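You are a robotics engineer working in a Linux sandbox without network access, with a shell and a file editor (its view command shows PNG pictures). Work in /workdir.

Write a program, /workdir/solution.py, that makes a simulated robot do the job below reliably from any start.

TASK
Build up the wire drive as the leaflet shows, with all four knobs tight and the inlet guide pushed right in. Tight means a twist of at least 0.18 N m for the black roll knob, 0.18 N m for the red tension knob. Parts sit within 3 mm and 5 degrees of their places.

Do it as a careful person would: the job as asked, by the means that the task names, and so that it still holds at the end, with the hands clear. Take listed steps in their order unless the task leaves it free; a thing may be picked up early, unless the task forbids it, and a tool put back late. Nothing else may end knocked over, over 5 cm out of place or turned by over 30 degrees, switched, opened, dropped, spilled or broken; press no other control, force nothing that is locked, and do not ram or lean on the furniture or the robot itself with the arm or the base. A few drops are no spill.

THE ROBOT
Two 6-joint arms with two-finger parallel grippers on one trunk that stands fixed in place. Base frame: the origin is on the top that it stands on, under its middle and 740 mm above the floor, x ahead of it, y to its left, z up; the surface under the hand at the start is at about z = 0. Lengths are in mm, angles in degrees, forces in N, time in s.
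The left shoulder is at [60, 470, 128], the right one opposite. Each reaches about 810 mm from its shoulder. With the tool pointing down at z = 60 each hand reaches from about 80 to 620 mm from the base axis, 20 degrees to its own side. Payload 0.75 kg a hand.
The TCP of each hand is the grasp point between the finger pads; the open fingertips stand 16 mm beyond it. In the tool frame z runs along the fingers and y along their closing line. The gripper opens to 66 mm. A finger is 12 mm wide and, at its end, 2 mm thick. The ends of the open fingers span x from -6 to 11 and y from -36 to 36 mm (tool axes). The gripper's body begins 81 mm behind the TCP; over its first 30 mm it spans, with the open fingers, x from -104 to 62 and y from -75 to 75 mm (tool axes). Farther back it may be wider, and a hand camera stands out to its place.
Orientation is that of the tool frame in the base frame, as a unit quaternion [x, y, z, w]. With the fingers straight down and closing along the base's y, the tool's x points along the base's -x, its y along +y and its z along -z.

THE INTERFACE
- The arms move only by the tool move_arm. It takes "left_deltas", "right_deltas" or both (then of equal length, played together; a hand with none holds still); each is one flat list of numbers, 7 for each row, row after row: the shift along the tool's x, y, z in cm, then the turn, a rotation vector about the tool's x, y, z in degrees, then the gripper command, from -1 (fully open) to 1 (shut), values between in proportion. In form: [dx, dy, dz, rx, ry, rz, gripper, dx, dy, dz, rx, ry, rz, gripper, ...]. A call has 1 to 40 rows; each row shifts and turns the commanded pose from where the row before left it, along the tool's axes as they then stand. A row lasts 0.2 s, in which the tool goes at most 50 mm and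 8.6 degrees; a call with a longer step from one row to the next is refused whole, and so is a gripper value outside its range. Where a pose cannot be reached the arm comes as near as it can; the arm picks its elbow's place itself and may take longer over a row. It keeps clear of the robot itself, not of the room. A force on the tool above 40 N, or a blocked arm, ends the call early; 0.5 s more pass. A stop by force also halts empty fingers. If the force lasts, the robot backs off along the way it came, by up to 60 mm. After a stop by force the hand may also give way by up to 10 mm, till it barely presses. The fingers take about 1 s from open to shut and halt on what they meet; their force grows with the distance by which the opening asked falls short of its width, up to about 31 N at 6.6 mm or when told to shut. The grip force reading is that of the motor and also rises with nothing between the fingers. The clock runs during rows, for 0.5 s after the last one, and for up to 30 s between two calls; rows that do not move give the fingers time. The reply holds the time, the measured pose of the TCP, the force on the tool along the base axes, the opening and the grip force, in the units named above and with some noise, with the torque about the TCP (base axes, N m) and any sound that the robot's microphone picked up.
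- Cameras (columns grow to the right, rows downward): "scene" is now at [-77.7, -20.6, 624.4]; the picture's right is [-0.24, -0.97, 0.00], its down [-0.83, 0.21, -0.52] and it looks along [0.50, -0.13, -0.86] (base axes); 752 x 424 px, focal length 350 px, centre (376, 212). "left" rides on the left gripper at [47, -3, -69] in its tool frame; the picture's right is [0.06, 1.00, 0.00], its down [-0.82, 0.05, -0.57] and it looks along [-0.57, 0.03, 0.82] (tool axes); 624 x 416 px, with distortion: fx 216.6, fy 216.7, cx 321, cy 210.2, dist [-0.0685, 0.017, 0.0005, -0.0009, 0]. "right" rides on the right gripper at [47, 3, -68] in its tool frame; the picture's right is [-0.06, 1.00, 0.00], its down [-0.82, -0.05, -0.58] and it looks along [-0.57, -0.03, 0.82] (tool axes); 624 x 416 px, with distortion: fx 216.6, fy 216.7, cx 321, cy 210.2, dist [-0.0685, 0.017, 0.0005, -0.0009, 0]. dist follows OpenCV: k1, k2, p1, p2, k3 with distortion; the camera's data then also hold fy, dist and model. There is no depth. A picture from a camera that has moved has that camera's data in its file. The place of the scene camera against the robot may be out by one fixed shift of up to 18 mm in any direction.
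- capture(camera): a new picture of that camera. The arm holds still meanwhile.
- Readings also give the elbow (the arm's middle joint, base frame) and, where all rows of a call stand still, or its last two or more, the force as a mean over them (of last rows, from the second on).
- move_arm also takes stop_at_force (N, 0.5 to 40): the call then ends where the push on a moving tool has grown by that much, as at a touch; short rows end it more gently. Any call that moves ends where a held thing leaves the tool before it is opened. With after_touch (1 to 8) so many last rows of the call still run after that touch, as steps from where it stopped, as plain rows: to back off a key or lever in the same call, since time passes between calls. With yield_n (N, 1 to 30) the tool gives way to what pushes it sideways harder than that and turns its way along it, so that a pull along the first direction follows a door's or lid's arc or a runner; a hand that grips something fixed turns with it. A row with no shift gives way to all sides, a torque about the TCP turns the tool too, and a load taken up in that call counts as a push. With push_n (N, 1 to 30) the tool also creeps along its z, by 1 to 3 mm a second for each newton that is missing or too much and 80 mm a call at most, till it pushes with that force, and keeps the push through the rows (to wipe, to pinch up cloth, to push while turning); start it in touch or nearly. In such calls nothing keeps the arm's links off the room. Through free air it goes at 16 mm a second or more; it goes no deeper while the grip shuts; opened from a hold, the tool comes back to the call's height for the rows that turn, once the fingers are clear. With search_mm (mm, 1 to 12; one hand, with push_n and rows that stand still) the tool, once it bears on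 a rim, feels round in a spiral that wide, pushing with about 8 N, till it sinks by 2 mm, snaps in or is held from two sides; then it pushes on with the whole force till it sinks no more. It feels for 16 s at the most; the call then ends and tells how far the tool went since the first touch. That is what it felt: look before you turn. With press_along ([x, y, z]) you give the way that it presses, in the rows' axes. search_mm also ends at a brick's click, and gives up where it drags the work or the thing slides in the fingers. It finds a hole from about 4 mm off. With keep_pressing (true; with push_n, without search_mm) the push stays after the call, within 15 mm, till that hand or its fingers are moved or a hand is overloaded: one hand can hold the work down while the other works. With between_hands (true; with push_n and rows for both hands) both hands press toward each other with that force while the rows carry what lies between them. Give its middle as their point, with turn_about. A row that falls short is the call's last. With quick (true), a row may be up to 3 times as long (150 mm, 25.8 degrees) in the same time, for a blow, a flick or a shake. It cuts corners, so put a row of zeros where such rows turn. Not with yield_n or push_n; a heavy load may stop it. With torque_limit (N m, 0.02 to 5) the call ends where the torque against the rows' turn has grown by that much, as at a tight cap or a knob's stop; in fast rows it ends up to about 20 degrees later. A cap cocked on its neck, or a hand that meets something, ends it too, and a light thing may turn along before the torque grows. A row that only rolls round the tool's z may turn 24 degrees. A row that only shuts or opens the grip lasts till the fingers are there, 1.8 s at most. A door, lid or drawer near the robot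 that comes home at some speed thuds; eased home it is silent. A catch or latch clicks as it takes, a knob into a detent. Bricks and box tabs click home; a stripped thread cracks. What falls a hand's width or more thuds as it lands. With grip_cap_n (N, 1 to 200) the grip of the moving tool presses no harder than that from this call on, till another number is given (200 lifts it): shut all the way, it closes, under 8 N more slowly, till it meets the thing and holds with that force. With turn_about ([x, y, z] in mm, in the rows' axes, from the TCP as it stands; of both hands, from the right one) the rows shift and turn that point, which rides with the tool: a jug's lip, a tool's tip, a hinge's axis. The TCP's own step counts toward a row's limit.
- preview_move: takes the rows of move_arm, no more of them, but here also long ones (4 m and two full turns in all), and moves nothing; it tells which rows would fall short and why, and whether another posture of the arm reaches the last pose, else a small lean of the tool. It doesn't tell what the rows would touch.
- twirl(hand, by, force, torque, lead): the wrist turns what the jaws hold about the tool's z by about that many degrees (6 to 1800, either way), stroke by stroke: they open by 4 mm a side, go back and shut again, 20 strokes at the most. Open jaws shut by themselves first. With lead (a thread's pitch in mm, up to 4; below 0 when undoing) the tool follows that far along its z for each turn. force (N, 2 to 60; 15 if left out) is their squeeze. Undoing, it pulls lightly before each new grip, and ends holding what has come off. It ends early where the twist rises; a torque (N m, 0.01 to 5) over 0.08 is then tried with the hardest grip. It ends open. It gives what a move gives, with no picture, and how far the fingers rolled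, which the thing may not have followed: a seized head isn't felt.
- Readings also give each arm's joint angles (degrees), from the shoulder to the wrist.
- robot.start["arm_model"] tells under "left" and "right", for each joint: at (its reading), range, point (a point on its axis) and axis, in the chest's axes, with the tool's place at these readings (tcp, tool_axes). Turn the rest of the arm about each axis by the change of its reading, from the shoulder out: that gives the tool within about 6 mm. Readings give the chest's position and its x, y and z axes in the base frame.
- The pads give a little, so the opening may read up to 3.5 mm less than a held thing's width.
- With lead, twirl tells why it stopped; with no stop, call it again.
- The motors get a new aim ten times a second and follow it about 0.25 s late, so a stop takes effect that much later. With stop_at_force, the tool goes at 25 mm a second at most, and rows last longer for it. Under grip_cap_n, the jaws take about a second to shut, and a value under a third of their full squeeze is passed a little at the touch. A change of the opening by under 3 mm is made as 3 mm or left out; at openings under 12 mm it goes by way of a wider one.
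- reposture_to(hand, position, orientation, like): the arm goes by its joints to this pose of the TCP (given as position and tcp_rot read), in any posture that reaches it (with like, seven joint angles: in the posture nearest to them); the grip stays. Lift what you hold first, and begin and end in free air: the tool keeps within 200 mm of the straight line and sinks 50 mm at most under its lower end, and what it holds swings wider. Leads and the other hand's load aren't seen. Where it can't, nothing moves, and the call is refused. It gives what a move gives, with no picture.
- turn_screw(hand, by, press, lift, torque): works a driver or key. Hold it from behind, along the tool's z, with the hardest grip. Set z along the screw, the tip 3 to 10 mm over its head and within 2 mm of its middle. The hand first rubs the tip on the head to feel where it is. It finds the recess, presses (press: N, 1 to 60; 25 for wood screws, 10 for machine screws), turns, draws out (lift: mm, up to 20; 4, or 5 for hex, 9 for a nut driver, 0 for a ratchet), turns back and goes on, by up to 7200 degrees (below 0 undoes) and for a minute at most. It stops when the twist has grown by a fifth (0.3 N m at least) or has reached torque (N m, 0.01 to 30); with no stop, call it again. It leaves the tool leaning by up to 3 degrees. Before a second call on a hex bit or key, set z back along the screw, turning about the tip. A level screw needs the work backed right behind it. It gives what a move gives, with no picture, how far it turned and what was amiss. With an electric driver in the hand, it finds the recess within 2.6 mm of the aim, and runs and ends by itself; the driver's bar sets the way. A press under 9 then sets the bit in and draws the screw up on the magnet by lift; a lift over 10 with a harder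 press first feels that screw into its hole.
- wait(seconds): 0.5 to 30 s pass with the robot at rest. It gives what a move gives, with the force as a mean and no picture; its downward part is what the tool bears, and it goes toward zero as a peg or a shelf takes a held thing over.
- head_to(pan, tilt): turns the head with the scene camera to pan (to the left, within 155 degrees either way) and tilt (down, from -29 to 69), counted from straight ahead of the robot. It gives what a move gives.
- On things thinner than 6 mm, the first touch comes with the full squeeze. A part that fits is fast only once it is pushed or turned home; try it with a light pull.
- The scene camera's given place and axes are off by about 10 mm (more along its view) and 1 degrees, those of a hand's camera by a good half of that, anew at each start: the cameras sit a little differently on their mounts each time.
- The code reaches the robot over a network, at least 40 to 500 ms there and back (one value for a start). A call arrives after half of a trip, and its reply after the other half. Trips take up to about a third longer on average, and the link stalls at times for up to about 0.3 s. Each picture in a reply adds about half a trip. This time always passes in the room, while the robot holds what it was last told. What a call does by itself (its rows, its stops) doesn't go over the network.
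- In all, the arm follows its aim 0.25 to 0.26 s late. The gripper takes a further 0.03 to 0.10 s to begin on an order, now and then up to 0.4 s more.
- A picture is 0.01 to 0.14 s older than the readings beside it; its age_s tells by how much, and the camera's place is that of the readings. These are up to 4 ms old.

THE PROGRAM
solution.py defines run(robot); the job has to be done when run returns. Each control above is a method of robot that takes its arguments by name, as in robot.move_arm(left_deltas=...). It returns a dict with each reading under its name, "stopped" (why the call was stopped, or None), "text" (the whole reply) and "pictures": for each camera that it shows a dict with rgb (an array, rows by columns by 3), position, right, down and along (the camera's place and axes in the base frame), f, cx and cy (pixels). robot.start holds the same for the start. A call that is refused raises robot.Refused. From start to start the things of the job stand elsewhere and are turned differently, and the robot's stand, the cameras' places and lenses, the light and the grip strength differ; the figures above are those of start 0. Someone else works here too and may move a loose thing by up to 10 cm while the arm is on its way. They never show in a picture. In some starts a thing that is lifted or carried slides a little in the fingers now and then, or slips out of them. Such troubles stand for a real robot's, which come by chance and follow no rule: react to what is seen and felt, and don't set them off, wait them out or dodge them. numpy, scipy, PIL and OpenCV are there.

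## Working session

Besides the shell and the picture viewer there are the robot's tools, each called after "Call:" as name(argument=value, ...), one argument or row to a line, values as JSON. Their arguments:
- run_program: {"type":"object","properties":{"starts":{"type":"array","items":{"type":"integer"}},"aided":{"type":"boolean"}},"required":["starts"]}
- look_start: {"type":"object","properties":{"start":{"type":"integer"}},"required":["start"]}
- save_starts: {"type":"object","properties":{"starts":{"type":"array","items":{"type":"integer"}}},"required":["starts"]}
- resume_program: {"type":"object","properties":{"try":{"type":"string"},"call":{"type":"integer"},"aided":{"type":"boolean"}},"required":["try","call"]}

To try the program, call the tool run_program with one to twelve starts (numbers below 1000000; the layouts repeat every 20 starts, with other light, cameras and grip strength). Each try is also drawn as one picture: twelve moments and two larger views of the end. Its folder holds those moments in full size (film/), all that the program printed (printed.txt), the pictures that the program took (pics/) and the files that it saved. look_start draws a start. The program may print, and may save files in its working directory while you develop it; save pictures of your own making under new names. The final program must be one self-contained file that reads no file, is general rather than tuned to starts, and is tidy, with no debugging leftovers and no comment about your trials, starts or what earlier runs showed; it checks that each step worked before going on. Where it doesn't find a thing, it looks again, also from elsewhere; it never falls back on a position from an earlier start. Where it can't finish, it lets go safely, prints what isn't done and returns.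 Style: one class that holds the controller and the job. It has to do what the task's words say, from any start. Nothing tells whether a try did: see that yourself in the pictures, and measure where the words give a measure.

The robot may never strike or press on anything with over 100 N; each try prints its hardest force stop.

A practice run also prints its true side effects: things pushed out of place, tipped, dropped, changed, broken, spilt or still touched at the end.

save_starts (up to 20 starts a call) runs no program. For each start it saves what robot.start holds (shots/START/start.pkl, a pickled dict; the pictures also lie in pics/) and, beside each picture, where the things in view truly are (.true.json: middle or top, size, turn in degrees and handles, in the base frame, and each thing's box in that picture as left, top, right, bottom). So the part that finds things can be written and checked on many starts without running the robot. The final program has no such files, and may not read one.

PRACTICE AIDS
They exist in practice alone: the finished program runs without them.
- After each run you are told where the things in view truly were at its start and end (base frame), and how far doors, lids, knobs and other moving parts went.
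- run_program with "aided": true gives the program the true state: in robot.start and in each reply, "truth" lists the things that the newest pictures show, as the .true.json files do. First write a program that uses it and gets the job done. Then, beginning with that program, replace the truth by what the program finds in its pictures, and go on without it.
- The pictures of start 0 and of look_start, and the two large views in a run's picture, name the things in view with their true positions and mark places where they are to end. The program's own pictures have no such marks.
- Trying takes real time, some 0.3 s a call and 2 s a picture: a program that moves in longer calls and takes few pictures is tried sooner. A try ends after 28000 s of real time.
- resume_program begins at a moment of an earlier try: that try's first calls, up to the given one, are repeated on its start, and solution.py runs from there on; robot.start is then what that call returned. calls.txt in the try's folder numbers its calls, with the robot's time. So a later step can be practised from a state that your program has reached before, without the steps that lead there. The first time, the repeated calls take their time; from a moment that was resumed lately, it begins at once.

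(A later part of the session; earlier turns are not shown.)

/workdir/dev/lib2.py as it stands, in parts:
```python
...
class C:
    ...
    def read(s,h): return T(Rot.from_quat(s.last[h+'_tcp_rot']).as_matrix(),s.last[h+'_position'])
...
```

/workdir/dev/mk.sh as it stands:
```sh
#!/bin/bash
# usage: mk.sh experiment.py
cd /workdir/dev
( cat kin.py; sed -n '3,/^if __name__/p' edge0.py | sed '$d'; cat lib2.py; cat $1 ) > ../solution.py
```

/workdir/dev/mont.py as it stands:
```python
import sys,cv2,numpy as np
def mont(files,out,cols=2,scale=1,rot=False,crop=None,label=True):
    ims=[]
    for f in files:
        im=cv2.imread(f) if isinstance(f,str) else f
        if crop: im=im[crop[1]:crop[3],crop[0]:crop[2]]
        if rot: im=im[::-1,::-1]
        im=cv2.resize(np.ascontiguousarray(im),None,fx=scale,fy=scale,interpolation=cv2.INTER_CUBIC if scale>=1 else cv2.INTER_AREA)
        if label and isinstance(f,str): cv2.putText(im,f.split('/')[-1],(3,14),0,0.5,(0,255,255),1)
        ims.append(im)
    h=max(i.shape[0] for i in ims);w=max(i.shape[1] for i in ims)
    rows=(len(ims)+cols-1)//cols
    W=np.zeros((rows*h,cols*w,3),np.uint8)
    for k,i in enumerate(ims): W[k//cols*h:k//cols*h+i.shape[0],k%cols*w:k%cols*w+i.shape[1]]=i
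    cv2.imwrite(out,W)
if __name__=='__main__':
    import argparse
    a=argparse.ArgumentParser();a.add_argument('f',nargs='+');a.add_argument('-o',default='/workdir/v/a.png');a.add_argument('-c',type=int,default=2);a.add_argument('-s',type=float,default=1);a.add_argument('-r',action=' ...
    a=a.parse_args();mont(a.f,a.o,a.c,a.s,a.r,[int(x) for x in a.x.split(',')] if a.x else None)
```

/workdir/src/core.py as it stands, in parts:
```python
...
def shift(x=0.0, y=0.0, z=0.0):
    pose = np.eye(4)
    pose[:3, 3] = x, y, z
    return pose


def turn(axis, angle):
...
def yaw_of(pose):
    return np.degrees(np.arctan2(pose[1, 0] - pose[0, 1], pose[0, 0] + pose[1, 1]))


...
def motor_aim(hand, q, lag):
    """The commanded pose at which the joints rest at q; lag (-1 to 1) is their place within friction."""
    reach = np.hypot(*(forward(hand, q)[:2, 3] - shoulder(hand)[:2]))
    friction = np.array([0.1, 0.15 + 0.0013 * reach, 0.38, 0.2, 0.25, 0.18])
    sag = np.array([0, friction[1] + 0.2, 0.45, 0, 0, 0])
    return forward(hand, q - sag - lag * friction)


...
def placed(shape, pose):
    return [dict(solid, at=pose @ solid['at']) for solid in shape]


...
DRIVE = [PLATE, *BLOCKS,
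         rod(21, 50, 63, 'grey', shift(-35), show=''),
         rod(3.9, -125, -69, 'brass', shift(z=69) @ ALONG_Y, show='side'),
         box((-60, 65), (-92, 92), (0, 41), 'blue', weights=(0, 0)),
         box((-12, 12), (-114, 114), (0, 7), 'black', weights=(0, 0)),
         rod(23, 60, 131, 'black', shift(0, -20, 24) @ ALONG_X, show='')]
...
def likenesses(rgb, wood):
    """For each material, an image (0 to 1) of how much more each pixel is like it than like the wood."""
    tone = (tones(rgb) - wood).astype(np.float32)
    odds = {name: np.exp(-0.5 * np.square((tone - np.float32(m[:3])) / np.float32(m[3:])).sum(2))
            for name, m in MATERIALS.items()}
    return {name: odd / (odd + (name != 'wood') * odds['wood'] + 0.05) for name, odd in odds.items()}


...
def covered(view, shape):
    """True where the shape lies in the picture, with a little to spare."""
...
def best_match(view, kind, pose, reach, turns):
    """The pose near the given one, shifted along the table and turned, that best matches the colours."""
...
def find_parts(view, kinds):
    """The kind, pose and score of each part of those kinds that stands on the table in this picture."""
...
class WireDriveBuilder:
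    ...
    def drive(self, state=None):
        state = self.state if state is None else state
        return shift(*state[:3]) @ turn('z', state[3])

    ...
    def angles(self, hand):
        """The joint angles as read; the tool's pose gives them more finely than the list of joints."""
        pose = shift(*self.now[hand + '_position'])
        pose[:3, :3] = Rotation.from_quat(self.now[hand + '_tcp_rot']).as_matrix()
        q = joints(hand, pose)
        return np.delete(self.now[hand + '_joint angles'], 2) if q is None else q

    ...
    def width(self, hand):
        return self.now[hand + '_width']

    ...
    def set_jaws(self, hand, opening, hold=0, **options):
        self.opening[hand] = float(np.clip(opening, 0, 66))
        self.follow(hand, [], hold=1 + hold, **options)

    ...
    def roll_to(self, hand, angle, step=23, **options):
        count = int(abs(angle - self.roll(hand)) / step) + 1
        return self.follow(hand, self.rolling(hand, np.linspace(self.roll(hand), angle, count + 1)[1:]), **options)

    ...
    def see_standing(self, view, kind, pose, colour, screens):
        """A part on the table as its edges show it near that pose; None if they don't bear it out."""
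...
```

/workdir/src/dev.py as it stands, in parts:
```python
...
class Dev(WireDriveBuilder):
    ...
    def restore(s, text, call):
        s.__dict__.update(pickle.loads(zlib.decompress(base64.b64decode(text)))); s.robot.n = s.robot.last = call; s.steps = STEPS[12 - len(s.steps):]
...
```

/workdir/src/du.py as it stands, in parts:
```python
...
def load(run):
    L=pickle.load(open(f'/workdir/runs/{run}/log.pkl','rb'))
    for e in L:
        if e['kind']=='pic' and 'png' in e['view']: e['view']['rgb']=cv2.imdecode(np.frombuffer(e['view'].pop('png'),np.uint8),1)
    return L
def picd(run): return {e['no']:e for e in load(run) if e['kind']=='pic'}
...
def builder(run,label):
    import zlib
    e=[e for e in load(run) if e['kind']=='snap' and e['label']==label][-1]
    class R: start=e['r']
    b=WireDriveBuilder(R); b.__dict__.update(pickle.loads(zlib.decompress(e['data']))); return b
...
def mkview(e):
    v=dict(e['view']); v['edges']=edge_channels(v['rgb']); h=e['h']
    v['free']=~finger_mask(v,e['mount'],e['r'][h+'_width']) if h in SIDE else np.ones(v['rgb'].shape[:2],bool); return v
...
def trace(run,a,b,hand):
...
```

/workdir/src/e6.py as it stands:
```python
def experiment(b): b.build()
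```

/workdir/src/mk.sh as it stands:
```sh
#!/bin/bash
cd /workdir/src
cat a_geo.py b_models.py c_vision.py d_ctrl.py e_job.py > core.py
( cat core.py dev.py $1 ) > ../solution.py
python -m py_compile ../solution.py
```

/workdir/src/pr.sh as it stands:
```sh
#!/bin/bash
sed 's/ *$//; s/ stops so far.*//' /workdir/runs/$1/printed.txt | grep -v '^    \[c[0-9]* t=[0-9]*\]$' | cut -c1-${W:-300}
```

View /workdir/v/a.png

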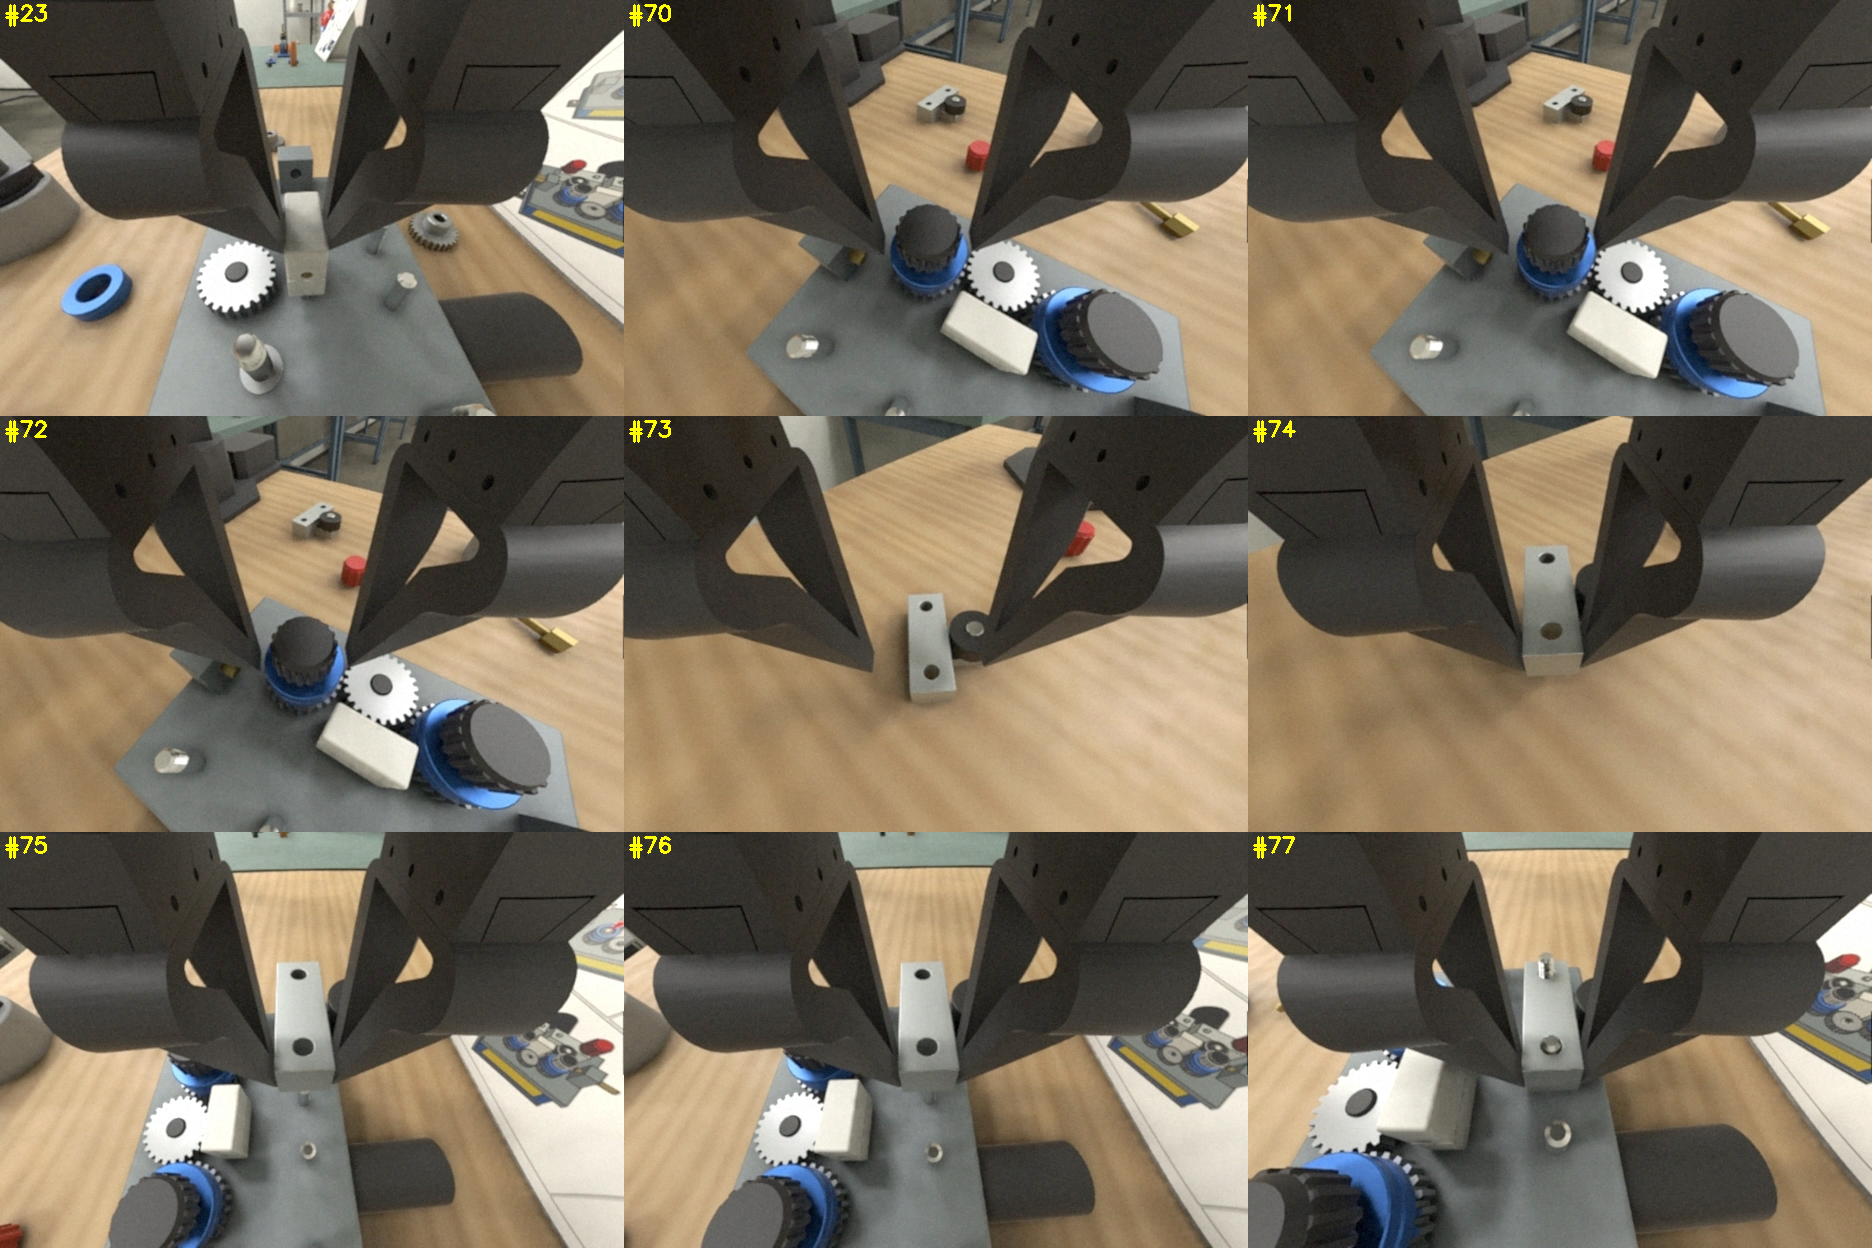

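```bash
cd /workdir/src; W=900 ./pr.sh 017_start19 | sed -n '1,7p'; cat > t3.py <<'EOF'
from du import *
run='017_start19'; P=picd(run); 
for lab in range(12):
    b=builder(run,lab); print(lab,[(p['pose'][:2,3].round(),round(yaw_of(p['pose'])),round(p['score'],2)) for p in b.loose if 'arm' in p['kind']])
b=builder(run,7); e=P[73]
v=mkview(e); v['like']=likenesses(v['rgb'],e['wood']); b.state=e['state']
built=placed(DRIVE+b.fitted,b.drive()); v['clear']=v['free']&~covered(v,built+b.leaflet)
f=find_parts(v,['pressure arm']); print([(k,p[:3,3],yaw_of(p),s) for k,p,s in f])
for yaw in (133,-47):
    p,c=best_match(v,'pressure arm',shift(435,-460)@turn('z',yaw),3,(0,-5,5)); print(yaw,p[:3,3],c,b.see_standing(v,'pressure arm',p,.6,built))
print(e['wood'])
cv2.imwrite('/workdir/v/a.png',np.vstack([np.hstack([(v['like'][k]*255).astype(np.uint8)[::-1,::-1] for k in ks]) for ks in (('light','light wall','wood'),('black','black wall','steel'))]))
EOF
python t3.py
```

```text
  #0 drive 0.74 leaflet 0.81
   #3 drive left 0.79 innov [14.15 19.95 -3.93  1.12  1.51  5.97] W [290.72 -99.79   0.01   1.16]
  #7 calibrated left [0.79 0.82 0.8  0.86 0.86]
   #10 drive right 0.77 innov [ 7.93 -3.66 -0.6  -1.6  -1.51  5.16] W [296.34 -99.39   0.06  -0.06]
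  #18 calibrated right [0.77 0.8  0.89 0.85 0.87 0.89 0.81 0.72 0.84]
  #19 survey set() [('pressur', 45.0, -248.0, 0.87), ('gear', 267.0, 164.0, 0.86), ('centre ', 191.0, 5.0, 0.8), ('pressur', 431.0, -465.0, 0.45), ('red kno', 254.0, -423.0, 0.75), ('gear', 425.0, -37.0, 0.75), ('inlet g', 106.0, 41.0, 0.74), ('black k', 263.0, -295.0, 0.73), ('black k', 176.0, -243.0, 0.73), ('red kno', 125.0, -157.0, 0.72), ('feed ro', 136.0, -74.0, 0.62), ('feed ro', 375.0, 53.0, 0.56)]
  #19 == STEP centre guide [ 0.  0. 50.] t=106
0 [(array([  45., -248.]), -98, 0.87), (array([ 431., -465.]), 131, 0.45)]
1 [(array([  45., -248.]), -98, 0.87), (array([ 431., -465.]), 131, 0.45)]
2 [(array([  45., -248.]), -98, 0.87), (array([ 431., -465.]), 131, 0.45)]
3 [(array([  45., -248.]), -98, 0.87), (array([ 431., -465.]), 131, 0.45)]
4 [(array([  45., -248.]), -98, 0.87), (array([ 431., -465.]), 131, 0.45)]
5 [(array([  45., -248.]), -98, 0.87), (array([ 431., -465.]), 131, 0.45)]
6 [(array([  45., -248.]), -98, 0.87), (array([ 431., -465.]), 131, 0.45)]
7 [(array([  45., -248.]), -98, 0.87), (array([ 431., -465.]), 131, 0.45)]
8 [(array([  45., -248.]), -98, 0.87)]
9 []
10 []
11 []
[('pressure arm', array([ 438.76, -466.89,    0.  ]), -29.999999999999993, 0.4426037110484789)]
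133 [ 434.5 -461.5    0. ] 0.4889842741515304 {'kind': 'pressure arm', 'pose': array([[  -0.68,   -0.74,    0.  ,  435.16],
       [   0.74,   -0.68,    0.  , -460.1 ],
       [   0.  ,    0.  ,    1.  ,   -0.49],
       [   0.  ,    0.  ,    0.  ,    1.  ]]), 'score': 0.4978234177921642}
-47 [ 434.76 -461.15    0.  ] 0.695607980559578 {'kind': 'pressure arm', 'pose': array([[   0.68,    0.74,    0.  ,  435.16],
       [  -0.74,    0.68,    0.  , -460.15],
       [   0.  ,    0.  ,    1.  ,   -0.71],
       [   0.  ,    0.  ,    0.  ,    1.  ]]), 'score': 0.66}
[0.54 0.07 4.92]
```

View /workdir/v/a.png

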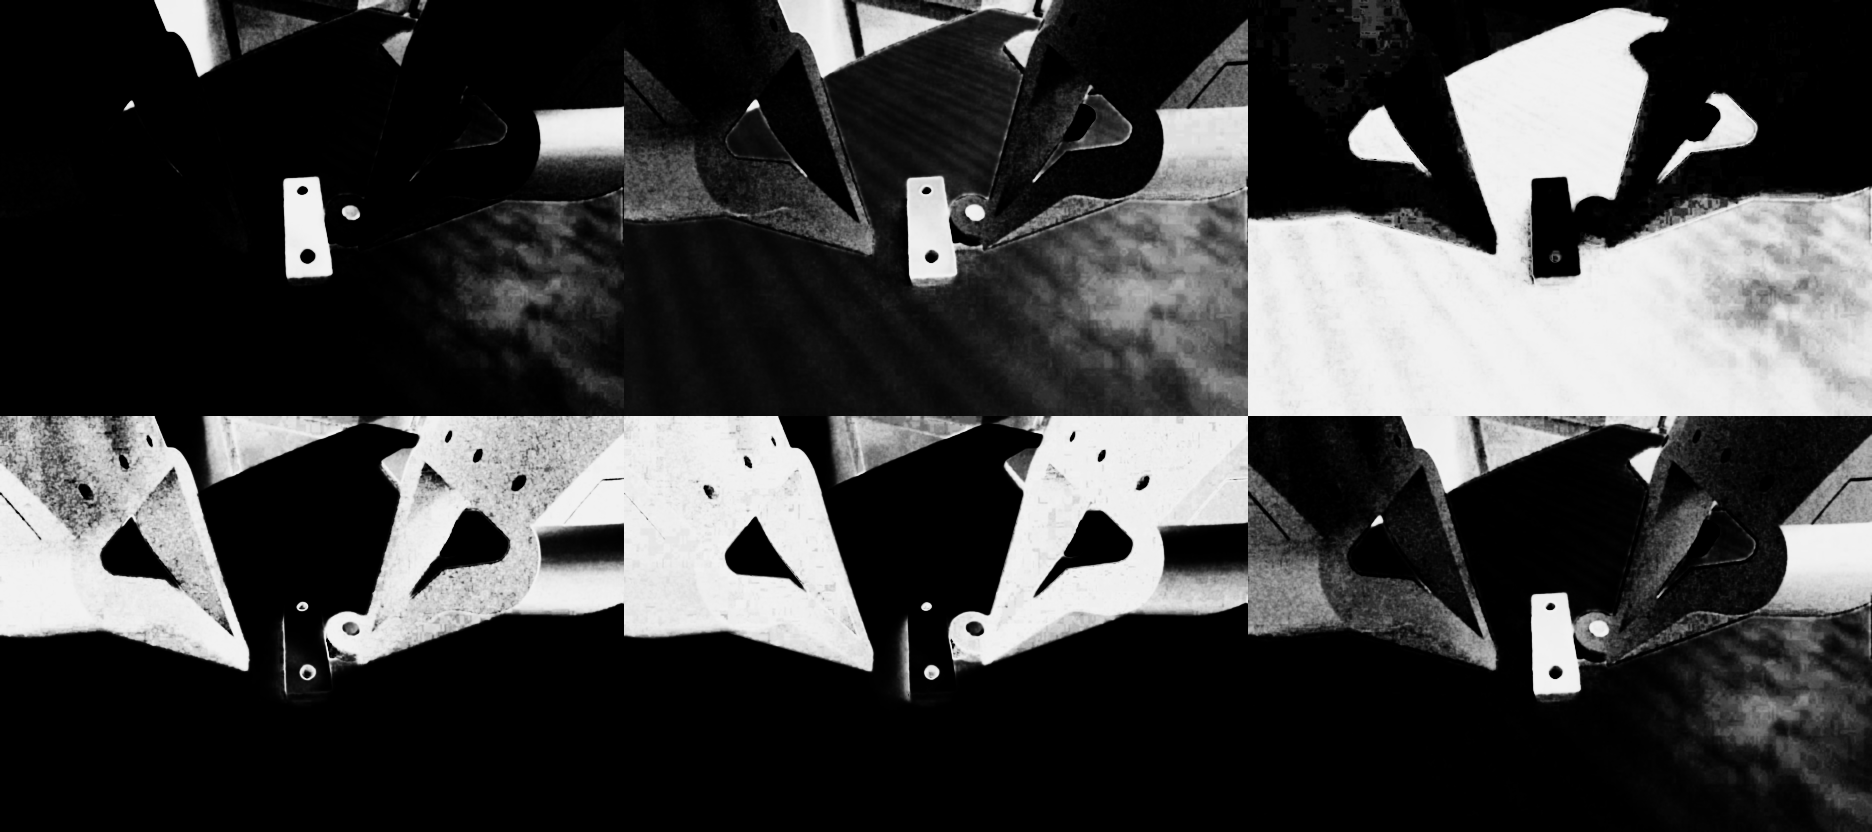

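```bash
cd /workdir/src; python - <<'EOF'
from du import *
trace('017_start5',268,296,'right')
L=load('017_start5')
for e in L:
    if 'n' in e and 276<=e['n']<=290 and 'r' in e: print(e['n'],e['r']['right_joint angles'],e['r']['right_position'],e['r']['right_elbow'], e['r']['left_position'])
print([e['r']['text'][:600] for e in L if e.get('n')==286])
EOF
```

```text
268 rows 23 sum [ -2.82 -96.79   5.07  -0.06   0.43 -76.92] {} -> [-21.05  36.05 126.27] tilt 0.1 roll -160 w 28.4 F [4.7, 8.5, 2.0] 
   pic 62
270 rows 4 sum [ 5.34 -2.35 17.23 -0.42 -0.08  0.17] {} -> [-20.    40.04 116.6 ] tilt 0.5 roll -160 w 28.4 F [-4.3, -8.5, -1.3] 
   pic 63
272 rows 2 sum [-0.25 -1.33  3.42  0.37 -0.4  -0.04] {} -> [-20.33  43.16 112.67] tilt 0.2 roll -160 w 28.4 F [0.3, 0.1, 1.3] 
273 rows 7 sum [ -1.96   5.17 -11.16  -0.26   1.13  -0.09] {} -> [-20.15  39.31 109.95] tilt 0.4 roll -160 w 28.4 F [7.1, 14.0, 2.5] 
274 rows 8 sum [ 0.39 -0.04  6.73 -0.57 -1.58  0.36] {} -> [-19.57  38.58 116.1 ] tilt 0.9 roll -160 w 28.4 F [-6.4, -10.1, -1.9] 
275 rows 6 sum [ -0.4   -5.27 -10.9    1.39   1.95  -0.95] {} -> [-20.33  40.54 114.17] tilt 0.2 roll -160 w 28.4 F [-1.3, -2.4, -2.9] 
276 rows 3 sum [ 0.62  1.89  4.57 -0.7   0.12  0.74] {} -> [-19.31  40.74 111.43] tilt 0.5 roll -160 w 28.4 F [5.9, 11.1, 1.4] 
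277 rows 2 sum [0. 0. 0. 0. 0. 0.] {'push_n': 8, 'search_mm': 3} -> [-19.92  40.61 106.22] tilt 4.2 roll -154 w 28.1 F [-6.2, -19.8, 11.5] 
   pic 64
279 rows 17 sum [  0.     0.     0.     0.     0.   319.02] {'push_n': 3} -> [-21.11  41.31 103.61] tilt 3.5 roll 166 w 28.4 F [-3.7, -16.8, 0.9] 
280 rows 3 sum [0. 0. 0. 0. 0. 0.] {'push_n': 5} -> [-21.04  41.5  103.69] tilt 2.9 roll 166 w 28.4 F [-3.8, -16.1, -6.9] 
281 rows 5 sum [0. 0. 0. 0. 0. 0.] {'push_n': 1, 'yield_n': 1} -> [-21.03  41.5  103.7 ] tilt 3.1 roll 166 w 28.4 F [6.4, 2.6, 1.8] 
282 rows 2 sum [0. 0. 0. 0. 0. 0.] {} -> [-26.42  43.89 106.82] tilt 3.3 roll 166 w 40.6 F [-3.2, -13.1, -4.2] 
283 rows 16 sum [   0.      0.      0.      0.      0.   -326.29] {} -> [-57.3   59.26 106.38] tilt 2.6 roll -160 w 39.9 F [-1.3, 7.0, 3.4] 
   pic 65
285 rows 7 sum [11.29 41.05 12.24  0.22 -3.79  4.31] {} -> [-56.06  58.89 106.91] tilt 1.2 roll -161 w 38.6 F [-14.7, -3.1, 7.0] 
286 rows 7 sum [ 11.52  38.62 -15.26  -1.2    1.94   5.13] {} -> [-57.79  58.36 108.18] tilt 1.7 roll -161 w 40.3 F [-4.7, -8.6, -3.2] row 6 (right hand): the arm was blocked (hand on something 
287 rows 7 sum [12.19 40.83 13.73 -2.09 -1.74  5.06] {} -> [-57.35  59.27 105.49] tilt 1.3 roll -160 w 38.9 F [-11.4, -3.2, 5.4] 
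288 rows 7 sum [ 10.39  38.99 -16.75  -1.02   1.42   3.99] {} -> [-57.28  57.25 105.62] tilt 1.2 roll -161 w 37.6 F [-8.0, 22.0, 4.9] 
289 rows 7 sum [14.67 38.66 11.23 -1.59 -0.63  4.52] {} -> [-60.05  56.02 106.02] tilt 1.3 roll -160 w 40.3 F [-1.9, -3.2, -1.1] row 3 (right hand): the arm was blocked (hand on something 
290 rows 7 sum [15.72 39.43 -2.35 -1.17  1.    4.41] {} -> [-57.22  58.56 107.09] tilt 1.4 roll -160 w 39.3 F [-3.0, 12.7, 8.5] 
291 rows 7 sum [12.17 38.96 -1.26 -1.44  0.11  3.21] {} -> [-56.69  56.76 107.51] tilt 1.3 roll -161 w 38.0 F [-14.9, 5.1, 1.2] 
292 rows 3 sum [0. 0. 0. 0. 0. 0.] {} -> [-37.88  47.79 107.79] tilt 0.8 roll -161 w 0.0 F [-16.5, -4.3, -2.1] 
293 rows 8 sum [ -7.77   0.33 -35.19  -0.06   0.01   0.04] {} -> [ 11.3   13.18 142.75] tilt 1.4 roll -160 w 0.0 F [1.9, 4.8, 0.7] 
295 rows 4 sum [-12.02 -42.16  10.56   1.51  -1.1   -3.85] {} -> [-26.3   37.53 134.49] tilt 0.5 roll -160 w 0.0 F [-0.6, -1.3, 0.5] 
296 rows 1 sum [0. 0. 0. 0. 0. 0.] {} -> [-26.48  36.99 128.63] tilt 0.8 roll -160 w 54.5 F [-3.7, -5.7, -1.9] 
   pic 66
276 [61.9, 51.8, 0.0, 29.3, 2.9, 97.8, -159.9] [320.7, 40.1, 113.5] [188.1, -229.1, 267.0] [251.2, 362.7, 238.8]
277 [62.7, 46.6, 0.0, 40.4, 0.9, 89.1, -154.1] [319.9, 39.9, 107.9] [179.1, -240.1, 291.0] [251.2, 362.7, 238.9]
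279 [62.8, 47.9, 0.0, 38.3, 0.9, 90.8, 165.5] [318.7, 40.6, 105.3] [180.0, -235.9, 285.1] [251.2, 362.8, 238.9]
280 [62.8, 48.9, 0.0, 36.4, 0.9, 92.3, 165.8] [318.8, 40.8, 105.4] [181.0, -234.1, 280.1] [251.2, 362.8, 238.9]
281 [62.8, 48.5, 0.0, 37.1, 0.9, 91.7, 165.8] [318.8, 40.8, 105.4] [180.9, -235.0, 282.2] [251.2, 362.8, 238.9]
282 [63.4, 48.5, 0.0, 36.6, 0.8, 92.2, 165.8] [313.4, 43.2, 108.5] [178.0, -233.9, 282.0] [251.2, 362.8, 238.9]
283 [66.5, 48.7, 0.0, 36.2, 1.9, 92.2, -159.7] [282.6, 58.8, 108.3] [166.0, -227.1, 280.8] [251.1, 362.8, 238.9]
285 [65.5, 52.2, 0.0, 29.3, 4.5, 97.4, -161.1] [284.0, 58.5, 109.3] [173.9, -221.1, 265.1] [251.1, 362.8, 238.9]
286 [65.6, 50.4, 0.0, 32.7, 4.6, 95.2, -161.2] [282.2, 58.0, 110.6] [171.2, -225.0, 273.0] [251.3, 362.7, 238.9]
287 [65.6, 52.2, 0.0, 29.8, 4.5, 97.1, -160.3] [282.7, 58.9, 107.9] [172.9, -221.1, 265.0] [251.1, 362.8, 238.9]
288 [65.5, 51.3, 0.0, 31.4, 4.5, 96.3, -160.7] [282.7, 56.9, 108.0] [172.1, -222.9, 268.9] [251.1, 362.8, 238.9]
289 [65.7, 51.2, 0.0, 31.5, 4.6, 96.9, -160.5] [279.9, 55.7, 108.4] [171.9, -223.0, 269.9] [251.3, 362.7, 238.9]
290 [65.5, 51.3, 0.0, 31.1, 4.5, 96.4, -159.9] [282.8, 58.2, 109.5] [172.1, -223.0, 269.0] [251.1, 362.8, 238.9]
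['time_s: 573.4\nleft_position: [251.3, 362.7, 238.9]\nleft_tcp_rot: [-0.021, 0.999, -0.03, 0.005]\nleft_wrist_force: [0.3, -0.1, 0.8]\nleft_moment: [0.01, -0.01, 0.01]\nleft_width: 48.8\nleft_grasp_force: 0.1\nleft_joint angles: [26.7, -28.0, 0.0, 114.6, 2.8, 91.2, 29.2]\nleft_elbow: [-18.1, 510.0, 421.0]\nright_position: [282.2, 58.0, 110.6]\nright_tcp_rot: [0.915, 0.4, -0.016, -0.039]\nright_wrist_force: [-4.7, -8.6, -3.2]\nright_moment: [0.13, -0.03, 0.0]\nright_width: 40.3\nright_grasp_force: 0.1\nright_joint angles: [65.6, 50.4, 0.0, 32.7, 4.6, 95.2, -161.2]\nright_elbow: [171.2, -225.0, 273.0]\nright join']
```

```bash
cd /workdir/src; python - <<'EOF'
from du import *
def txt(run,a,b):
    for e in load(run):
        if 'n' in e and a<=e['n']<=b and 'r' in e:
            t=[l for l in e['r']['text'].split('\n') if not l.startswith(('left_','right_','chest','head'))]
            print(e['n'],{k:v for k,v in e['args'].items() if 'deltas' not in k},t, e['r']['right_moment'])
txt('017_start5',277,283)
trace('017_start19',466,478,'right')
txt('017_start19',467,475)
trace('017_start7',664,673,'right')
EOF
./pr.sh 017_start7 | sed -n '165,180p;243,254p;296,310p'; ./pr.sh 017_start16 | sed -n '200,216p'
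```

```text
277 {'push_n': 8, 'press_along': [0.0009573093715065254, 0.04604603341161664, 0.9989388601737131], 'search_mm': 3} ['time_s: 556.3', "right joints allow a turn about the tool's z of: [320.0, -20.0]", 'the right tool went since the first touch: [0.3, 0.2, -1.1]'] [0.11, -0.02, -0.03]
279 {'push_n': 3, 'press_along': [-0.054149217557300004, 0.042080176729575064, 0.9976457893278924]} ['time_s: 560.8', "right joints allow a turn about the tool's z of: [10.0, -340.0]"] [0.11, 0.03, 0.03]
280 {'push_n': 5, 'press_along': [0.0519460562662657, 0.00025044599297482115, -0.9986498608193565]} ['time_s: 562.1', "right joints allow a turn about the tool's z of: [10.0, -340.0]"] [0.14, 0.0, 0.01]
281 {'push_n': 1, 'press_along': [-0.04106216460304188, 0.004981243689738107, 0.999144176707621], 'yield_n': 1} ['time_s: 563.8', "right joints allow a turn about the tool's z of: [10.0, -340.0]"] [-0.11, 0.38, 0.04]
282 {} ['time_s: 565.1', "right joints allow a turn about the tool's z of: [10.0, -340.0]"] [0.13, -0.06, -0.02]
283 {} ['time_s: 569.0', "right joints allow a turn about the tool's z of: [330.0, -10.0]"] [-0.13, 0.04, -0.06]
466 rows 3 sum [ 0.74  1.79  2.93 -0.57  0.39 -0.54] {} -> [ 44.37  62.72 109.03] tilt 0.4 roll -160 w 25.1 F [5.3, 9.3, 1.0] 
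467 rows 2 sum [0. 0. 0. 0. 0. 0.] {'push_n': 8, 'search_mm': 3} -> [ 44.54  63.   104.99] tilt 1.8 roll -158 w 25.1 F [0.3, -8.6, 17.0] 
   pic 89
469 rows 17 sum [  0.     0.     0.     0.     0.   323.82] {'push_n': 3} -> [ 44.01  63.33 103.67] tilt 1.7 roll 166 w 25.1 F [-2.3, -10.6, 7.3] 
470 rows 3 sum [0. 0. 0. 0. 0. 0.] {'push_n': 5} -> [ 44.1   63.36 103.75] tilt 1.4 roll 166 w 25.1 F [-0.8, -8.0, -9.3] 
471 rows 5 sum [0. 0. 0. 0. 0. 0.] {'push_n': 1, 'yield_n': 1} -> [ 44.1   63.36 103.65] tilt 1.4 roll 166 w 25.1 F [3.5, -2.3, 10.1] 
472 rows 2 sum [0. 0. 0. 0. 0. 0.] {} -> [ 39.94  68.55 102.24] tilt 1.5 roll 166 w 37.5 F [4.2, 2.4, 2.5] 
473 rows 16 sum [   0.      0.      0.      0.      0.   -326.25] {} -> [ 14.84  62.64 102.17] tilt 3.1 roll 14 w 37.2 F [0.6, 1.3, 1.0] row 9 (right hand): the force on the tool passed its limit 
   pic 90
475 rows 40 sum [ -5.8   -8.96  -4.34  -0.02  -1.54 -49.53] {} -> [ 16.1   49.61 104.62] tilt 6.1 roll -17 w 37.2 F [-2.2, -3.4, -1.9] row 30 (right hand): the force on the tool passed its limit
476 rows 40 sum [ -2.63 -10.22  -0.37   1.34  -1.61 -50.13] {} -> [ 42.47  43.11 105.1 ] tilt 4.1 roll -67 w 37.5 F [-0.5, -9.8, -1.4] 
477 rows 40 sum [  6.43  -8.59  -0.03   2.12   0.03 -51.41] {} -> [ 44.08  57.66 105.9 ] tilt 1.1 roll -119 w 37.2 F [0.4, -0.7, 0.7] 
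478 rows 33 sum [  8.35  -1.11   0.22   1.14   1.2  -39.85] {} -> [ 43.36  63.56 106.5 ] tilt 0.1 roll -160 w 37.2 F [-2.0, -2.7, 0.5] 
467 {'push_n': 8, 'press_along': [0.000576461452382401, -0.052474756595201295, 0.9986220844803113], 'search_mm': 3} ['time_s: 901.7', "right joints allow a turn about the tool's z of: [330.0, -10.0]", 'the right tool went since the first touch: [0.2, 0.3, -1.7]'] [-0.11, 0.19, -0.05]
469 {'push_n': 3, 'press_along': [-0.028435052956136873, -0.05685894510673488, 0.9979772082187375]} ['time_s: 906.1', "right joints allow a turn about the tool's z of: [10.0, -340.0]"] [-0.03, 0.11, 0.07]
470 {'push_n': 5, 'press_along': [-0.018216733292200263, 0.06277731766031559, -0.9978612924724912]} ['time_s: 907.2', "right joints allow a turn about the tool's z of: [10.0, -340.0]"] [0.23, -0.13, 0.02]
471 {'push_n': 1, 'press_along': [0.0284162396298426, -0.05980558945478522, 0.9978054964744377], 'yield_n': 1} ['time_s: 908.8', "right joints allow a turn about the tool's z of: [10.0, -340.0]"] [-0.28, 0.18, -0.04]
472 {} ['time_s: 910.0', "right joints allow a turn about the tool's z of: [10.0, -340.0]"] [-0.18, 0.01, 0.01]
473 {} ['time_s: 912.4', "right joints allow a turn about the tool's z of: [160.0, -190.0]", 'stops so far: 1, the hardest at 59 N', 'stopped in row 9 (right hand): the force on the tool passed its limit at 59 N (the readings are from after the stop); the commanded pose is now the measured one'] [-0.14, 0.03, -0.02]
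475 {} ['time_s: 919.4', "right joints allow a turn about the tool's z of: [190.0, -150.0]", 'stops so far: 2, the hardest at 59 N', 'stopped in row 30 (right hand): the force on the tool passed its limit at 47 N (the readings are from after the stop); the commanded pose is now the measured one'] [0.09, -0.05, 0.02]
664 rows 2 sum [0. 0. 0. 0. 0. 0.] {'push_n': 8, 'search_mm': 3} -> [ 44.23  63.74 104.35] tilt 2.2 roll -159 w 25.2 F [-8.7, -17.4, 11.1] 
   pic 122
666 rows 17 sum [  0.     0.     0.     0.     0.   324.74] {'push_n': 3} -> [ 43.95  64.23 102.7 ] tilt 1.7 roll 165 w 25.2 F [0.6, -6.5, 11.5] 
667 rows 3 sum [0. 0. 0. 0. 0. 0.] {'push_n': 5} -> [ 43.91  64.22 102.94] tilt 1.2 roll 165 w 25.2 F [-4.3, -11.9, -10.9] 
668 rows 5 sum [0. 0. 0. 0. 0. 0.] {'push_n': 1, 'yield_n': 1} -> [ 44.01  64.22 102.74] tilt 1.1 roll 166 w 25.2 F [-6.8, -13.5, -2.6] 
669 rows 2 sum [0. 0. 0. 0. 0. 0.] {} -> [ 39.89  69.13 103.83] tilt 1.2 roll 166 w 37.2 F [-4.3, -7.6, -1.4] 
670 rows 16 sum [   0.      0.      0.      0.      0.   -326.14] {} -> [ 19.05  63.47 102.79] tilt 3.3 roll 21 w 39.9 F [-2.1, -3.1, -0.8] row 9 (right hand): the force on the tool passed its limit 
   pic 123
672 rows 40 sum [ -7.12  -7.52  -5.2    0.2   -1.83 -50.  ] {} -> [ 37.86  60.05 106.22] tilt 1.3 roll -29 w 37.5 F [4.3, 2.4, 1.9] 
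673 rows 40 sum [  1.11  -6.11  -1.     0.69  -0.92 -51.37] {} -> [ 34.92  67.06 106.98] tilt 0.3 roll -81 w 37.2 F [-3.9, -4.7, -1.3] 
  #89 lined [ 0.36  0.06 10.38 -0.18  0.13 -0.01] 0.4
    [c467 t=867] the right: [0.8, 0.4, -1.0]
  #90 held black knob share 0.72 [-0.86  0.05 -0.66 -0.2  -0.09 -0.  ] w 28.2
  #90 pressed [-0.3   0.23  7.66 -1.42 -0.27  2.46] [-11.5, -1.0, 11.3]
  #90 pulled 0.2 [-7.9, 5.5, -10.9]
  #91 seated 6.0 share 0.69
    [c476 t=882] row 5 (right hand): the arm was blocked (hand on something outside)
    [c478 t=886] row 6 (right hand): the arm was blocked (hand on something outside)
    [c480 t=889] row 6 (right hand): the arm was blocked (hand on something outside)
  #91 at grasp [12.57 31.81 -3.4  -1.32  1.13  4.93]
black knob: the fingers did not get hold of the part
  #91 SETBACK
  #92 seated 6.2 share 0.61
  #93 seated 6.2 share 0.55
  #93 at grasp [ 0.59  0.27 -1.32 -0.11  0.4   0.3 ]
  #93 stroke roll 165 [-3.3, -5.3, 1.1] 28.5 33.4
  #120 held red knob share 0.83 [-0.24 -0.09  0.1   0.12 -0.09  0.01] w 25.2
  #121 held red knob share 0.82 [ 0.13  0.06 -0.2  -0.06 -0.09 -0.01] w 25.2
  #121 lined [-0.7  -0.36 11.91 -0.12  0.1  -0.1 ] 0.8
    [c664 t=1184] the right: [0.1, 0.1, -1.2]
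  #122 held red knob share 0.79 [ 0.33 -0.04 -1.53 -0.03 -0.26 -0.  ] w 25.2
  #122 pressed [-0.83 -0.54  8.12 -0.28  1.83 -0.32] [-8.7, -17.4, 11.1]
  #122 pulled 0.2 [-4.3, -11.9, -10.9]
    [c670 t=1194] row 9 (right hand): the force on the tool passed its limit at 58 N (the readings are from after the stop)
  #123 seated 6.7 share 0.78
  #123 at grasp [ 0.55  0.18  0.61 -0.   -0.04  0.45]
  #123 stroke roll 164 [0.5, 0.2, 3.0] 25.8 33.0
  #124 seated 6.1 share 0.69
    [c791 t=1424] the right: [-0.3, 0.1, -0.8]
  #138 held red knob share 0.72 [-0.03  0.25 -0.82  0.14 -0.09 -0.07] w 25.2
  #138 pressed [-0.53  0.62  7.33  1.41  2.42 -2.33] [-0.4, -14.3, 8.1]
  #138 pulled 0.3 [4.5, -7.7, -11.6]
  #139 seated 6.1 share 0.61
    [c800 t=1439] row 5 (right hand): the arm was blocked (hand on something outside)
    [c802 t=1443] row 7 (right hand): the arm was blocked (hand on something outside)
    [c804 t=1447] row 7 (right hand): the arm was blocked (hand on something outside)
  #139 at grasp [-15.5  -35.96  -3.36   1.65  -0.56  -5.52]
red knob: the fingers did not get hold of the part
  #139 SETBACK
  #140 seated 6.1 share 0.69
  #141 seated 6.0 share 0.69
  #141 at grasp [ 0.09 -0.35  0.19  0.13 -0.18 -0.15]
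  #141 stroke roll 165 [-2.5, -3.5, 1.1] 25.2 33.0
  #102 held red knob share 0.78 [-0.22 -0.06  0.21 -0.02 -0.11 -0.  ] w 25.7
  #103 held red knob share 0.82 [-0.04 -0.    0.09  0.06 -0.09  0.  ] w 25.7
  #103 lined [ 0.63  0.3   8.65  0.1  -0.48 -0.3 ] 0.7
    [c562 t=1166] the left: [0.3, -0.4, -0.8]
  #104 held red knob share 0.80 [-0.5   0.24 -0.72  0.22 -0.14  0.01] w 25.2
  #104 pressed [ 0.25  0.5   6.96  0.82  0.16 -5.99] [-13.2, 5.4, 10.0]
  #104 pulled 0.2 [-10.2, 1.9, -6.9]
  #105 seated 5.6 share 0.58
    [c571 t=1183] row 6 (left hand): the arm was blocked (hand on something outside)
    [c573 t=1187] row 7 (left hand): the arm was blocked (hand on something outside)
    [c575 t=1192] row 7 (left hand): the arm was blocked (hand on something outside)
  #105 at grasp [-16.42 -34.77  -7.33   1.63   0.07  -3.49]
red knob: the fingers did not get hold of the part
  #105 SETBACK
  #106 seated 5.7 share 0.70
  #107 seated 5.4 share 0.65
  #107 at grasp [ 0.48  0.74 -0.95 -0.17  0.39  0.38]
```

```bash
cd /workdir/src; cat > t4.py <<'EOF'
from du import *
import sys
for run in sys.argv[1:]:
    L=[e for e in load(run) if 'r' in e and 'args' in e]; out=[]
    for i,e in enumerate(L[:-1]):
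        if 'yield_n' in e['args']:
            h='left' if 'left_deltas' in e['args'] else 'right'; n=L[i+1]; p=L[i-1]
            d=np.subtract(n['r'][h+'_position'],e['r'][h+'_position'])
            out.append('%s%.0f:%.1f/%.0f'%('K' if p['args'].get('press_along',[0,0,1])[2]<-.9 else '',e['r'][h+'_width'],np.hypot(*d[:2]),d[2]))
    print(run,*out)
EOF
python t4.py 016_start10 016_start14 016_start2 $(cd ../runs; ls -d 017_*)
```

```text
016_start10 15:0.7/0 21:1.6/0 21:1.1/-2 39:3.9/-1 39:0.6/-0 K28:2.8/-1 K28:0.5/0 24:0.1/0 24:0.2/0 K25:1.0/-3 K26:5.4/-1 17:3.0/1
016_start14 33:1.1/-4 21:0.1/0 21:2.0/0 39:6.0/-1 39:7.4/-1 K28:0.1/0 K28:0.0/0 24:0.3/0 24:0.6/0 K25:6.2/-1 K25:0.4/0 17:0.6/0
016_start2 33:12.6/-3 21:0.6/-0 21:0.1/0 39:3.8/-0 39:2.8/-3 K28:6.2/-2 K28:1.0/-1 24:0.4/-0 24:5.7/1 K26:5.1/-2 K25:0.1/-0
017_start11 15:1.0/-1 21:1.8/-2 21:3.7/2 39:2.6/-0 39:3.4/-2 K28:2.4/2 K28:2.9/-1 24:1.4/-0 24:5.4/1 K26:4.9/-0 K25:5.5/-0 17:6.5/2
017_start12 33:0.0/-0 21:0.0/0 21:1.4/0 39:0.7/0 39:3.8/-1 K28:6.3/6 K28:6.2/-2 24:1.6/-1 24:5.3/3 K25:7.1/-2 K25:5.6/0 17:5.7/1 15:0.2/0
017_start15 33:15.1/-5 21:5.2/-0
017_start16 33:9.9/0 21:1.7/-2 21:1.6/2 39:5.1/-3 39:1.8/-1 K28:5.5/-0 K28:5.4/-3 24:1.6/3 24:5.0/0 K25:6.2/-0 K25:5.5/0 17:1.2/0
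017_start19 15:0.4/-0 21:0.2/0 21:0.8/-1 39:0.0/-0 39:1.8/-1 K29:4.8/-1 K28:0.5/-0 24:3.5/-1 24:2.3/0 K25:6.7/-2 K25:5.4/-1 17:1.1/0 15:3.6/0
017_start22 33:10.3/-1 21:2.3/0 21:0.1/0 39:1.3/0 39:7.1/-0 K28:2.2/-2 K28:6.2/-4 24:1.9/-0 24:0.1/-0 K25:0.7/-0 K25:4.5/-2 17:2.4/0
017_start26 33:14.9/-1 21:1.8/1 21:0.4/-0 39:0.4/0 39:8.1/-4 K28:5.8/-0 K28:5.0/-2 24:3.4/0 24:0.8/-3 K25:5.5/0 K25:3.1/-2 17:1.5/0
017_start4 15:1.0/-0 21:1.8/0 21:0.3/0 39:5.2/-0 39:5.0/-0 K28:0.1/0 K29:0.1/0 24:0.7/-1 24:0.4/-0 K25:5.8/-0 K25:1.9/-2 17:1.8/1
017_start5 33:13.6/0 21:1.0/0 21:0.1/0 39:8.5/-2 39:6.3/-4 K28:5.9/3
017_start7 33:3.9/-0 21:0.7/-0 21:5.0/0 39:3.7/-0 39:4.2/-1 K28:3.0/-3 K28:6.3/-1 24:0.1/0 24:1.2/0 K25:6.4/1 K26:6.4/0 17:2.6/1
017_start8 33:0.6/-3 21:1.8/0 21:1.0/-1 39:4.0/-0 39:1.4/0 K28:3.7/-3 K28:0.4/-0 24:3.4/6 24:6.5/8 24:0.6/1 24:6.4/-1 K25:5.7/0 K25:1.1/-0 17:0.9/0
017_start9 33:4.4/-1 21:6.0/0 21:0.6/0 39:4.1/-1 39:7.9/0 K28:1.3/-0 K28:1.2/-2 24:2.9/1 24:0.1/-1 24:0.7/0 K25:4.7/-1 K25:0.7/-0 15:10.4/9 15:5.3/1 17:0.9/0
```

```bash
cd /workdir/src; cat > rx.py <<'EOF'
import sys,pickle,base64,os
# rx.py RUN LABEL CALL file : experiment body from file, builder state from the snap
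run,label,call=sys.argv[1],int(sys.argv[2]),int(sys.argv[3]); body=open(sys.argv[4]).read()
L=pickle.load(open(f'/workdir/runs/{run}/log.pkl','rb'))
e=[e for e in L if e['kind']=='snap' and e['label']==label][-1]
open('/workdir/src/er.py','w').write("def experiment(b):\n    b.restore(%r, %d)\n%s\n"%(base64.b64encode(e['data']).decode(),call,''.join('    '+l+'\n' for l in body.split('\n'))))
os.system('/workdir/src/mk.sh er.py')
EOF
cat > x1.txt <<'EOF'
h='right'; b.opening[h]=0
def st(t): print(t,'t=%.1f'%b.now['time_s'],b.now[h+'_position'],b.now[h+'_joint angles'],b.now[h+'_wrist_force'],b.width(h),b.now['stopped'])
st('begin')
aim=motor_aim(h,b.angles(h),np.zeros(6))
b.now=b.robot.reposture_to(hand=h,position=aim[:3,3].tolist(),orientation=Rotation.from_matrix(aim[:3,:3]).as_quat().tolist(),like=list(b.now[h+'_joint angles']))
print(b.now['text'][-400:]); st('repost')
b.lag[h]=np.zeros(6)
b.set_jaws(h,40,hold=1); st('open')
b.roll_to(h,-160); st('rolled')
EOF
python rx.py 017_start5 5 280 x1.txt
```

```text
(no output)
```

Call:
resume_program(
  try="017_start5",
  call=280,
)

```text
start 5: the program ran to its end; ended at 568 s after 3 calls; force stops 0; side effects: none; picture: runs/018_start5/film.png
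truly, at the start (base frame, mm): centre guide middle [167.0, 142.0, 17.0], turned 17.0 degrees; inlet guide middle [333.0, 146.0, 8.0], turned 112.0 degrees; drive gear middle [352.0, 336.0, 12.0], turned -158.0 degrees; blue feed roll middle [484.0, 63.0, 7.0], turned 157.0 degrees; pressure arm middle [200.0, -278.0, 14.0], turned 179.0 degrees; drive gear middle [218.0, -50.0, 12.0], turned 2.0 degrees; blue feed roll middle [152.0, 253.0, 7.0], turned 88.0 degrees; pressure arm middle [496.0, -388.0, 14.0], turned 115.0 degrees; black roll knob middle [380.0, -140.0, 10.0], turned 49.0 degrees; red tension knob middle [255.0, -105.0, 14.0], turned 1.0 degrees; black roll knob middle [349.0, -274.0, 10.0], turned 64.0 degrees; red tension knob middle [282.0, -195.0, 14.0], turned -40.0 degrees; wire drive leaflet middle [644.0, -41.0, 133.0], turned -96.0 degrees
truly, at the end (base frame, mm): centre guide middle [340.0, 0.0, 67.0], turned -88.0 degrees; inlet guide middle [333.0, 146.0, 8.0], turned 112.0 degrees; drive gear middle [319.0, 40.0, 64.0], turned 86.0 degrees; blue feed roll middle [319.0, 40.0, 69.0], turned 114.0 degrees; pressure arm middle [200.0, -278.0, 14.0], turned 179.0 degrees; drive gear middle [320.0, -40.0, 64.0], turned 73.0 degrees; blue feed roll middle [320.0, -39.0, 69.0], turned 167.0 degrees; pressure arm middle [496.0, -388.0, 14.0], turned 115.0 degrees; black roll knob middle [380.0, -140.0, 10.0], turned 49.0 degrees; red tension knob middle [255.0, -105.0, 14.0], turned 1.0 degrees; black roll knob middle [320.0, 40.0, 91.0], turned -33.0 degrees; red tension knob middle [282.0, -195.0, 14.0], turned -40.0 degrees; wire drive leaflet middle [644.0, -41.0, 133.0], turned -96.0 degrees
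```

```bash
cd /workdir/src; ./pr.sh 018_start5; grep -l reposture ../runs/*/calls.txt | head
```

```text
begin t=562.1 [318.7, 40.7, 105.4] [62.8, 48.9, 0.0, 36.4, 0.9, 92.3, 165.8] [-3.0, -16.2, -6.1] 28.4 None
 40.7, 105.4]
right_tcp_rot: [0.782, 0.622, 0.015, -0.016]
right_wrist_force: [-1.1, -0.5, -0.2]
right_moment: [-0.03, -0.04, -0.01]
right_width: 28.4
right_grasp_force: 33.4
right_joint angles: [62.8, 49.0, 0.0, 36.3, 0.9, 92.4, 165.8]
right_elbow: [180.9, -234.3, 280.0]
chest position: [0.1, -0.0, 127.9]
chest axes: [[1.0, 0.0, 0.0], [0.0, 1.0, 0.0], [0.0, 0.0, 1.0]]
head pan, tilt: [-0.1, 60.1]
repost t=563.0 [318.8, 40.7, 105.4] [62.8, 49.0, 0.0, 36.3, 0.9, 92.4, 165.8] [-1.1, -0.5, -0.2] 28.4 None
open t=564.3 [318.5, 40.8, 105.4] [62.8, 49.0, 0.0, 36.3, 1.1, 92.4, 165.8] [0.9, 0.5, 0.2] 40.3 None
rolled t=568.2 [318.5, 40.5, 108.4] [62.8, 48.9, 0.0, 35.8, 1.0, 92.9, -160.3] [-5.3, -10.1, -2.1] 40.3 None
END
../runs/004_start0/calls.txt
../runs/005_start1/calls.txt
../runs/008_start0/calls.txt
../runs/008_start1/calls.txt
../runs/018_start5/calls.txt
```

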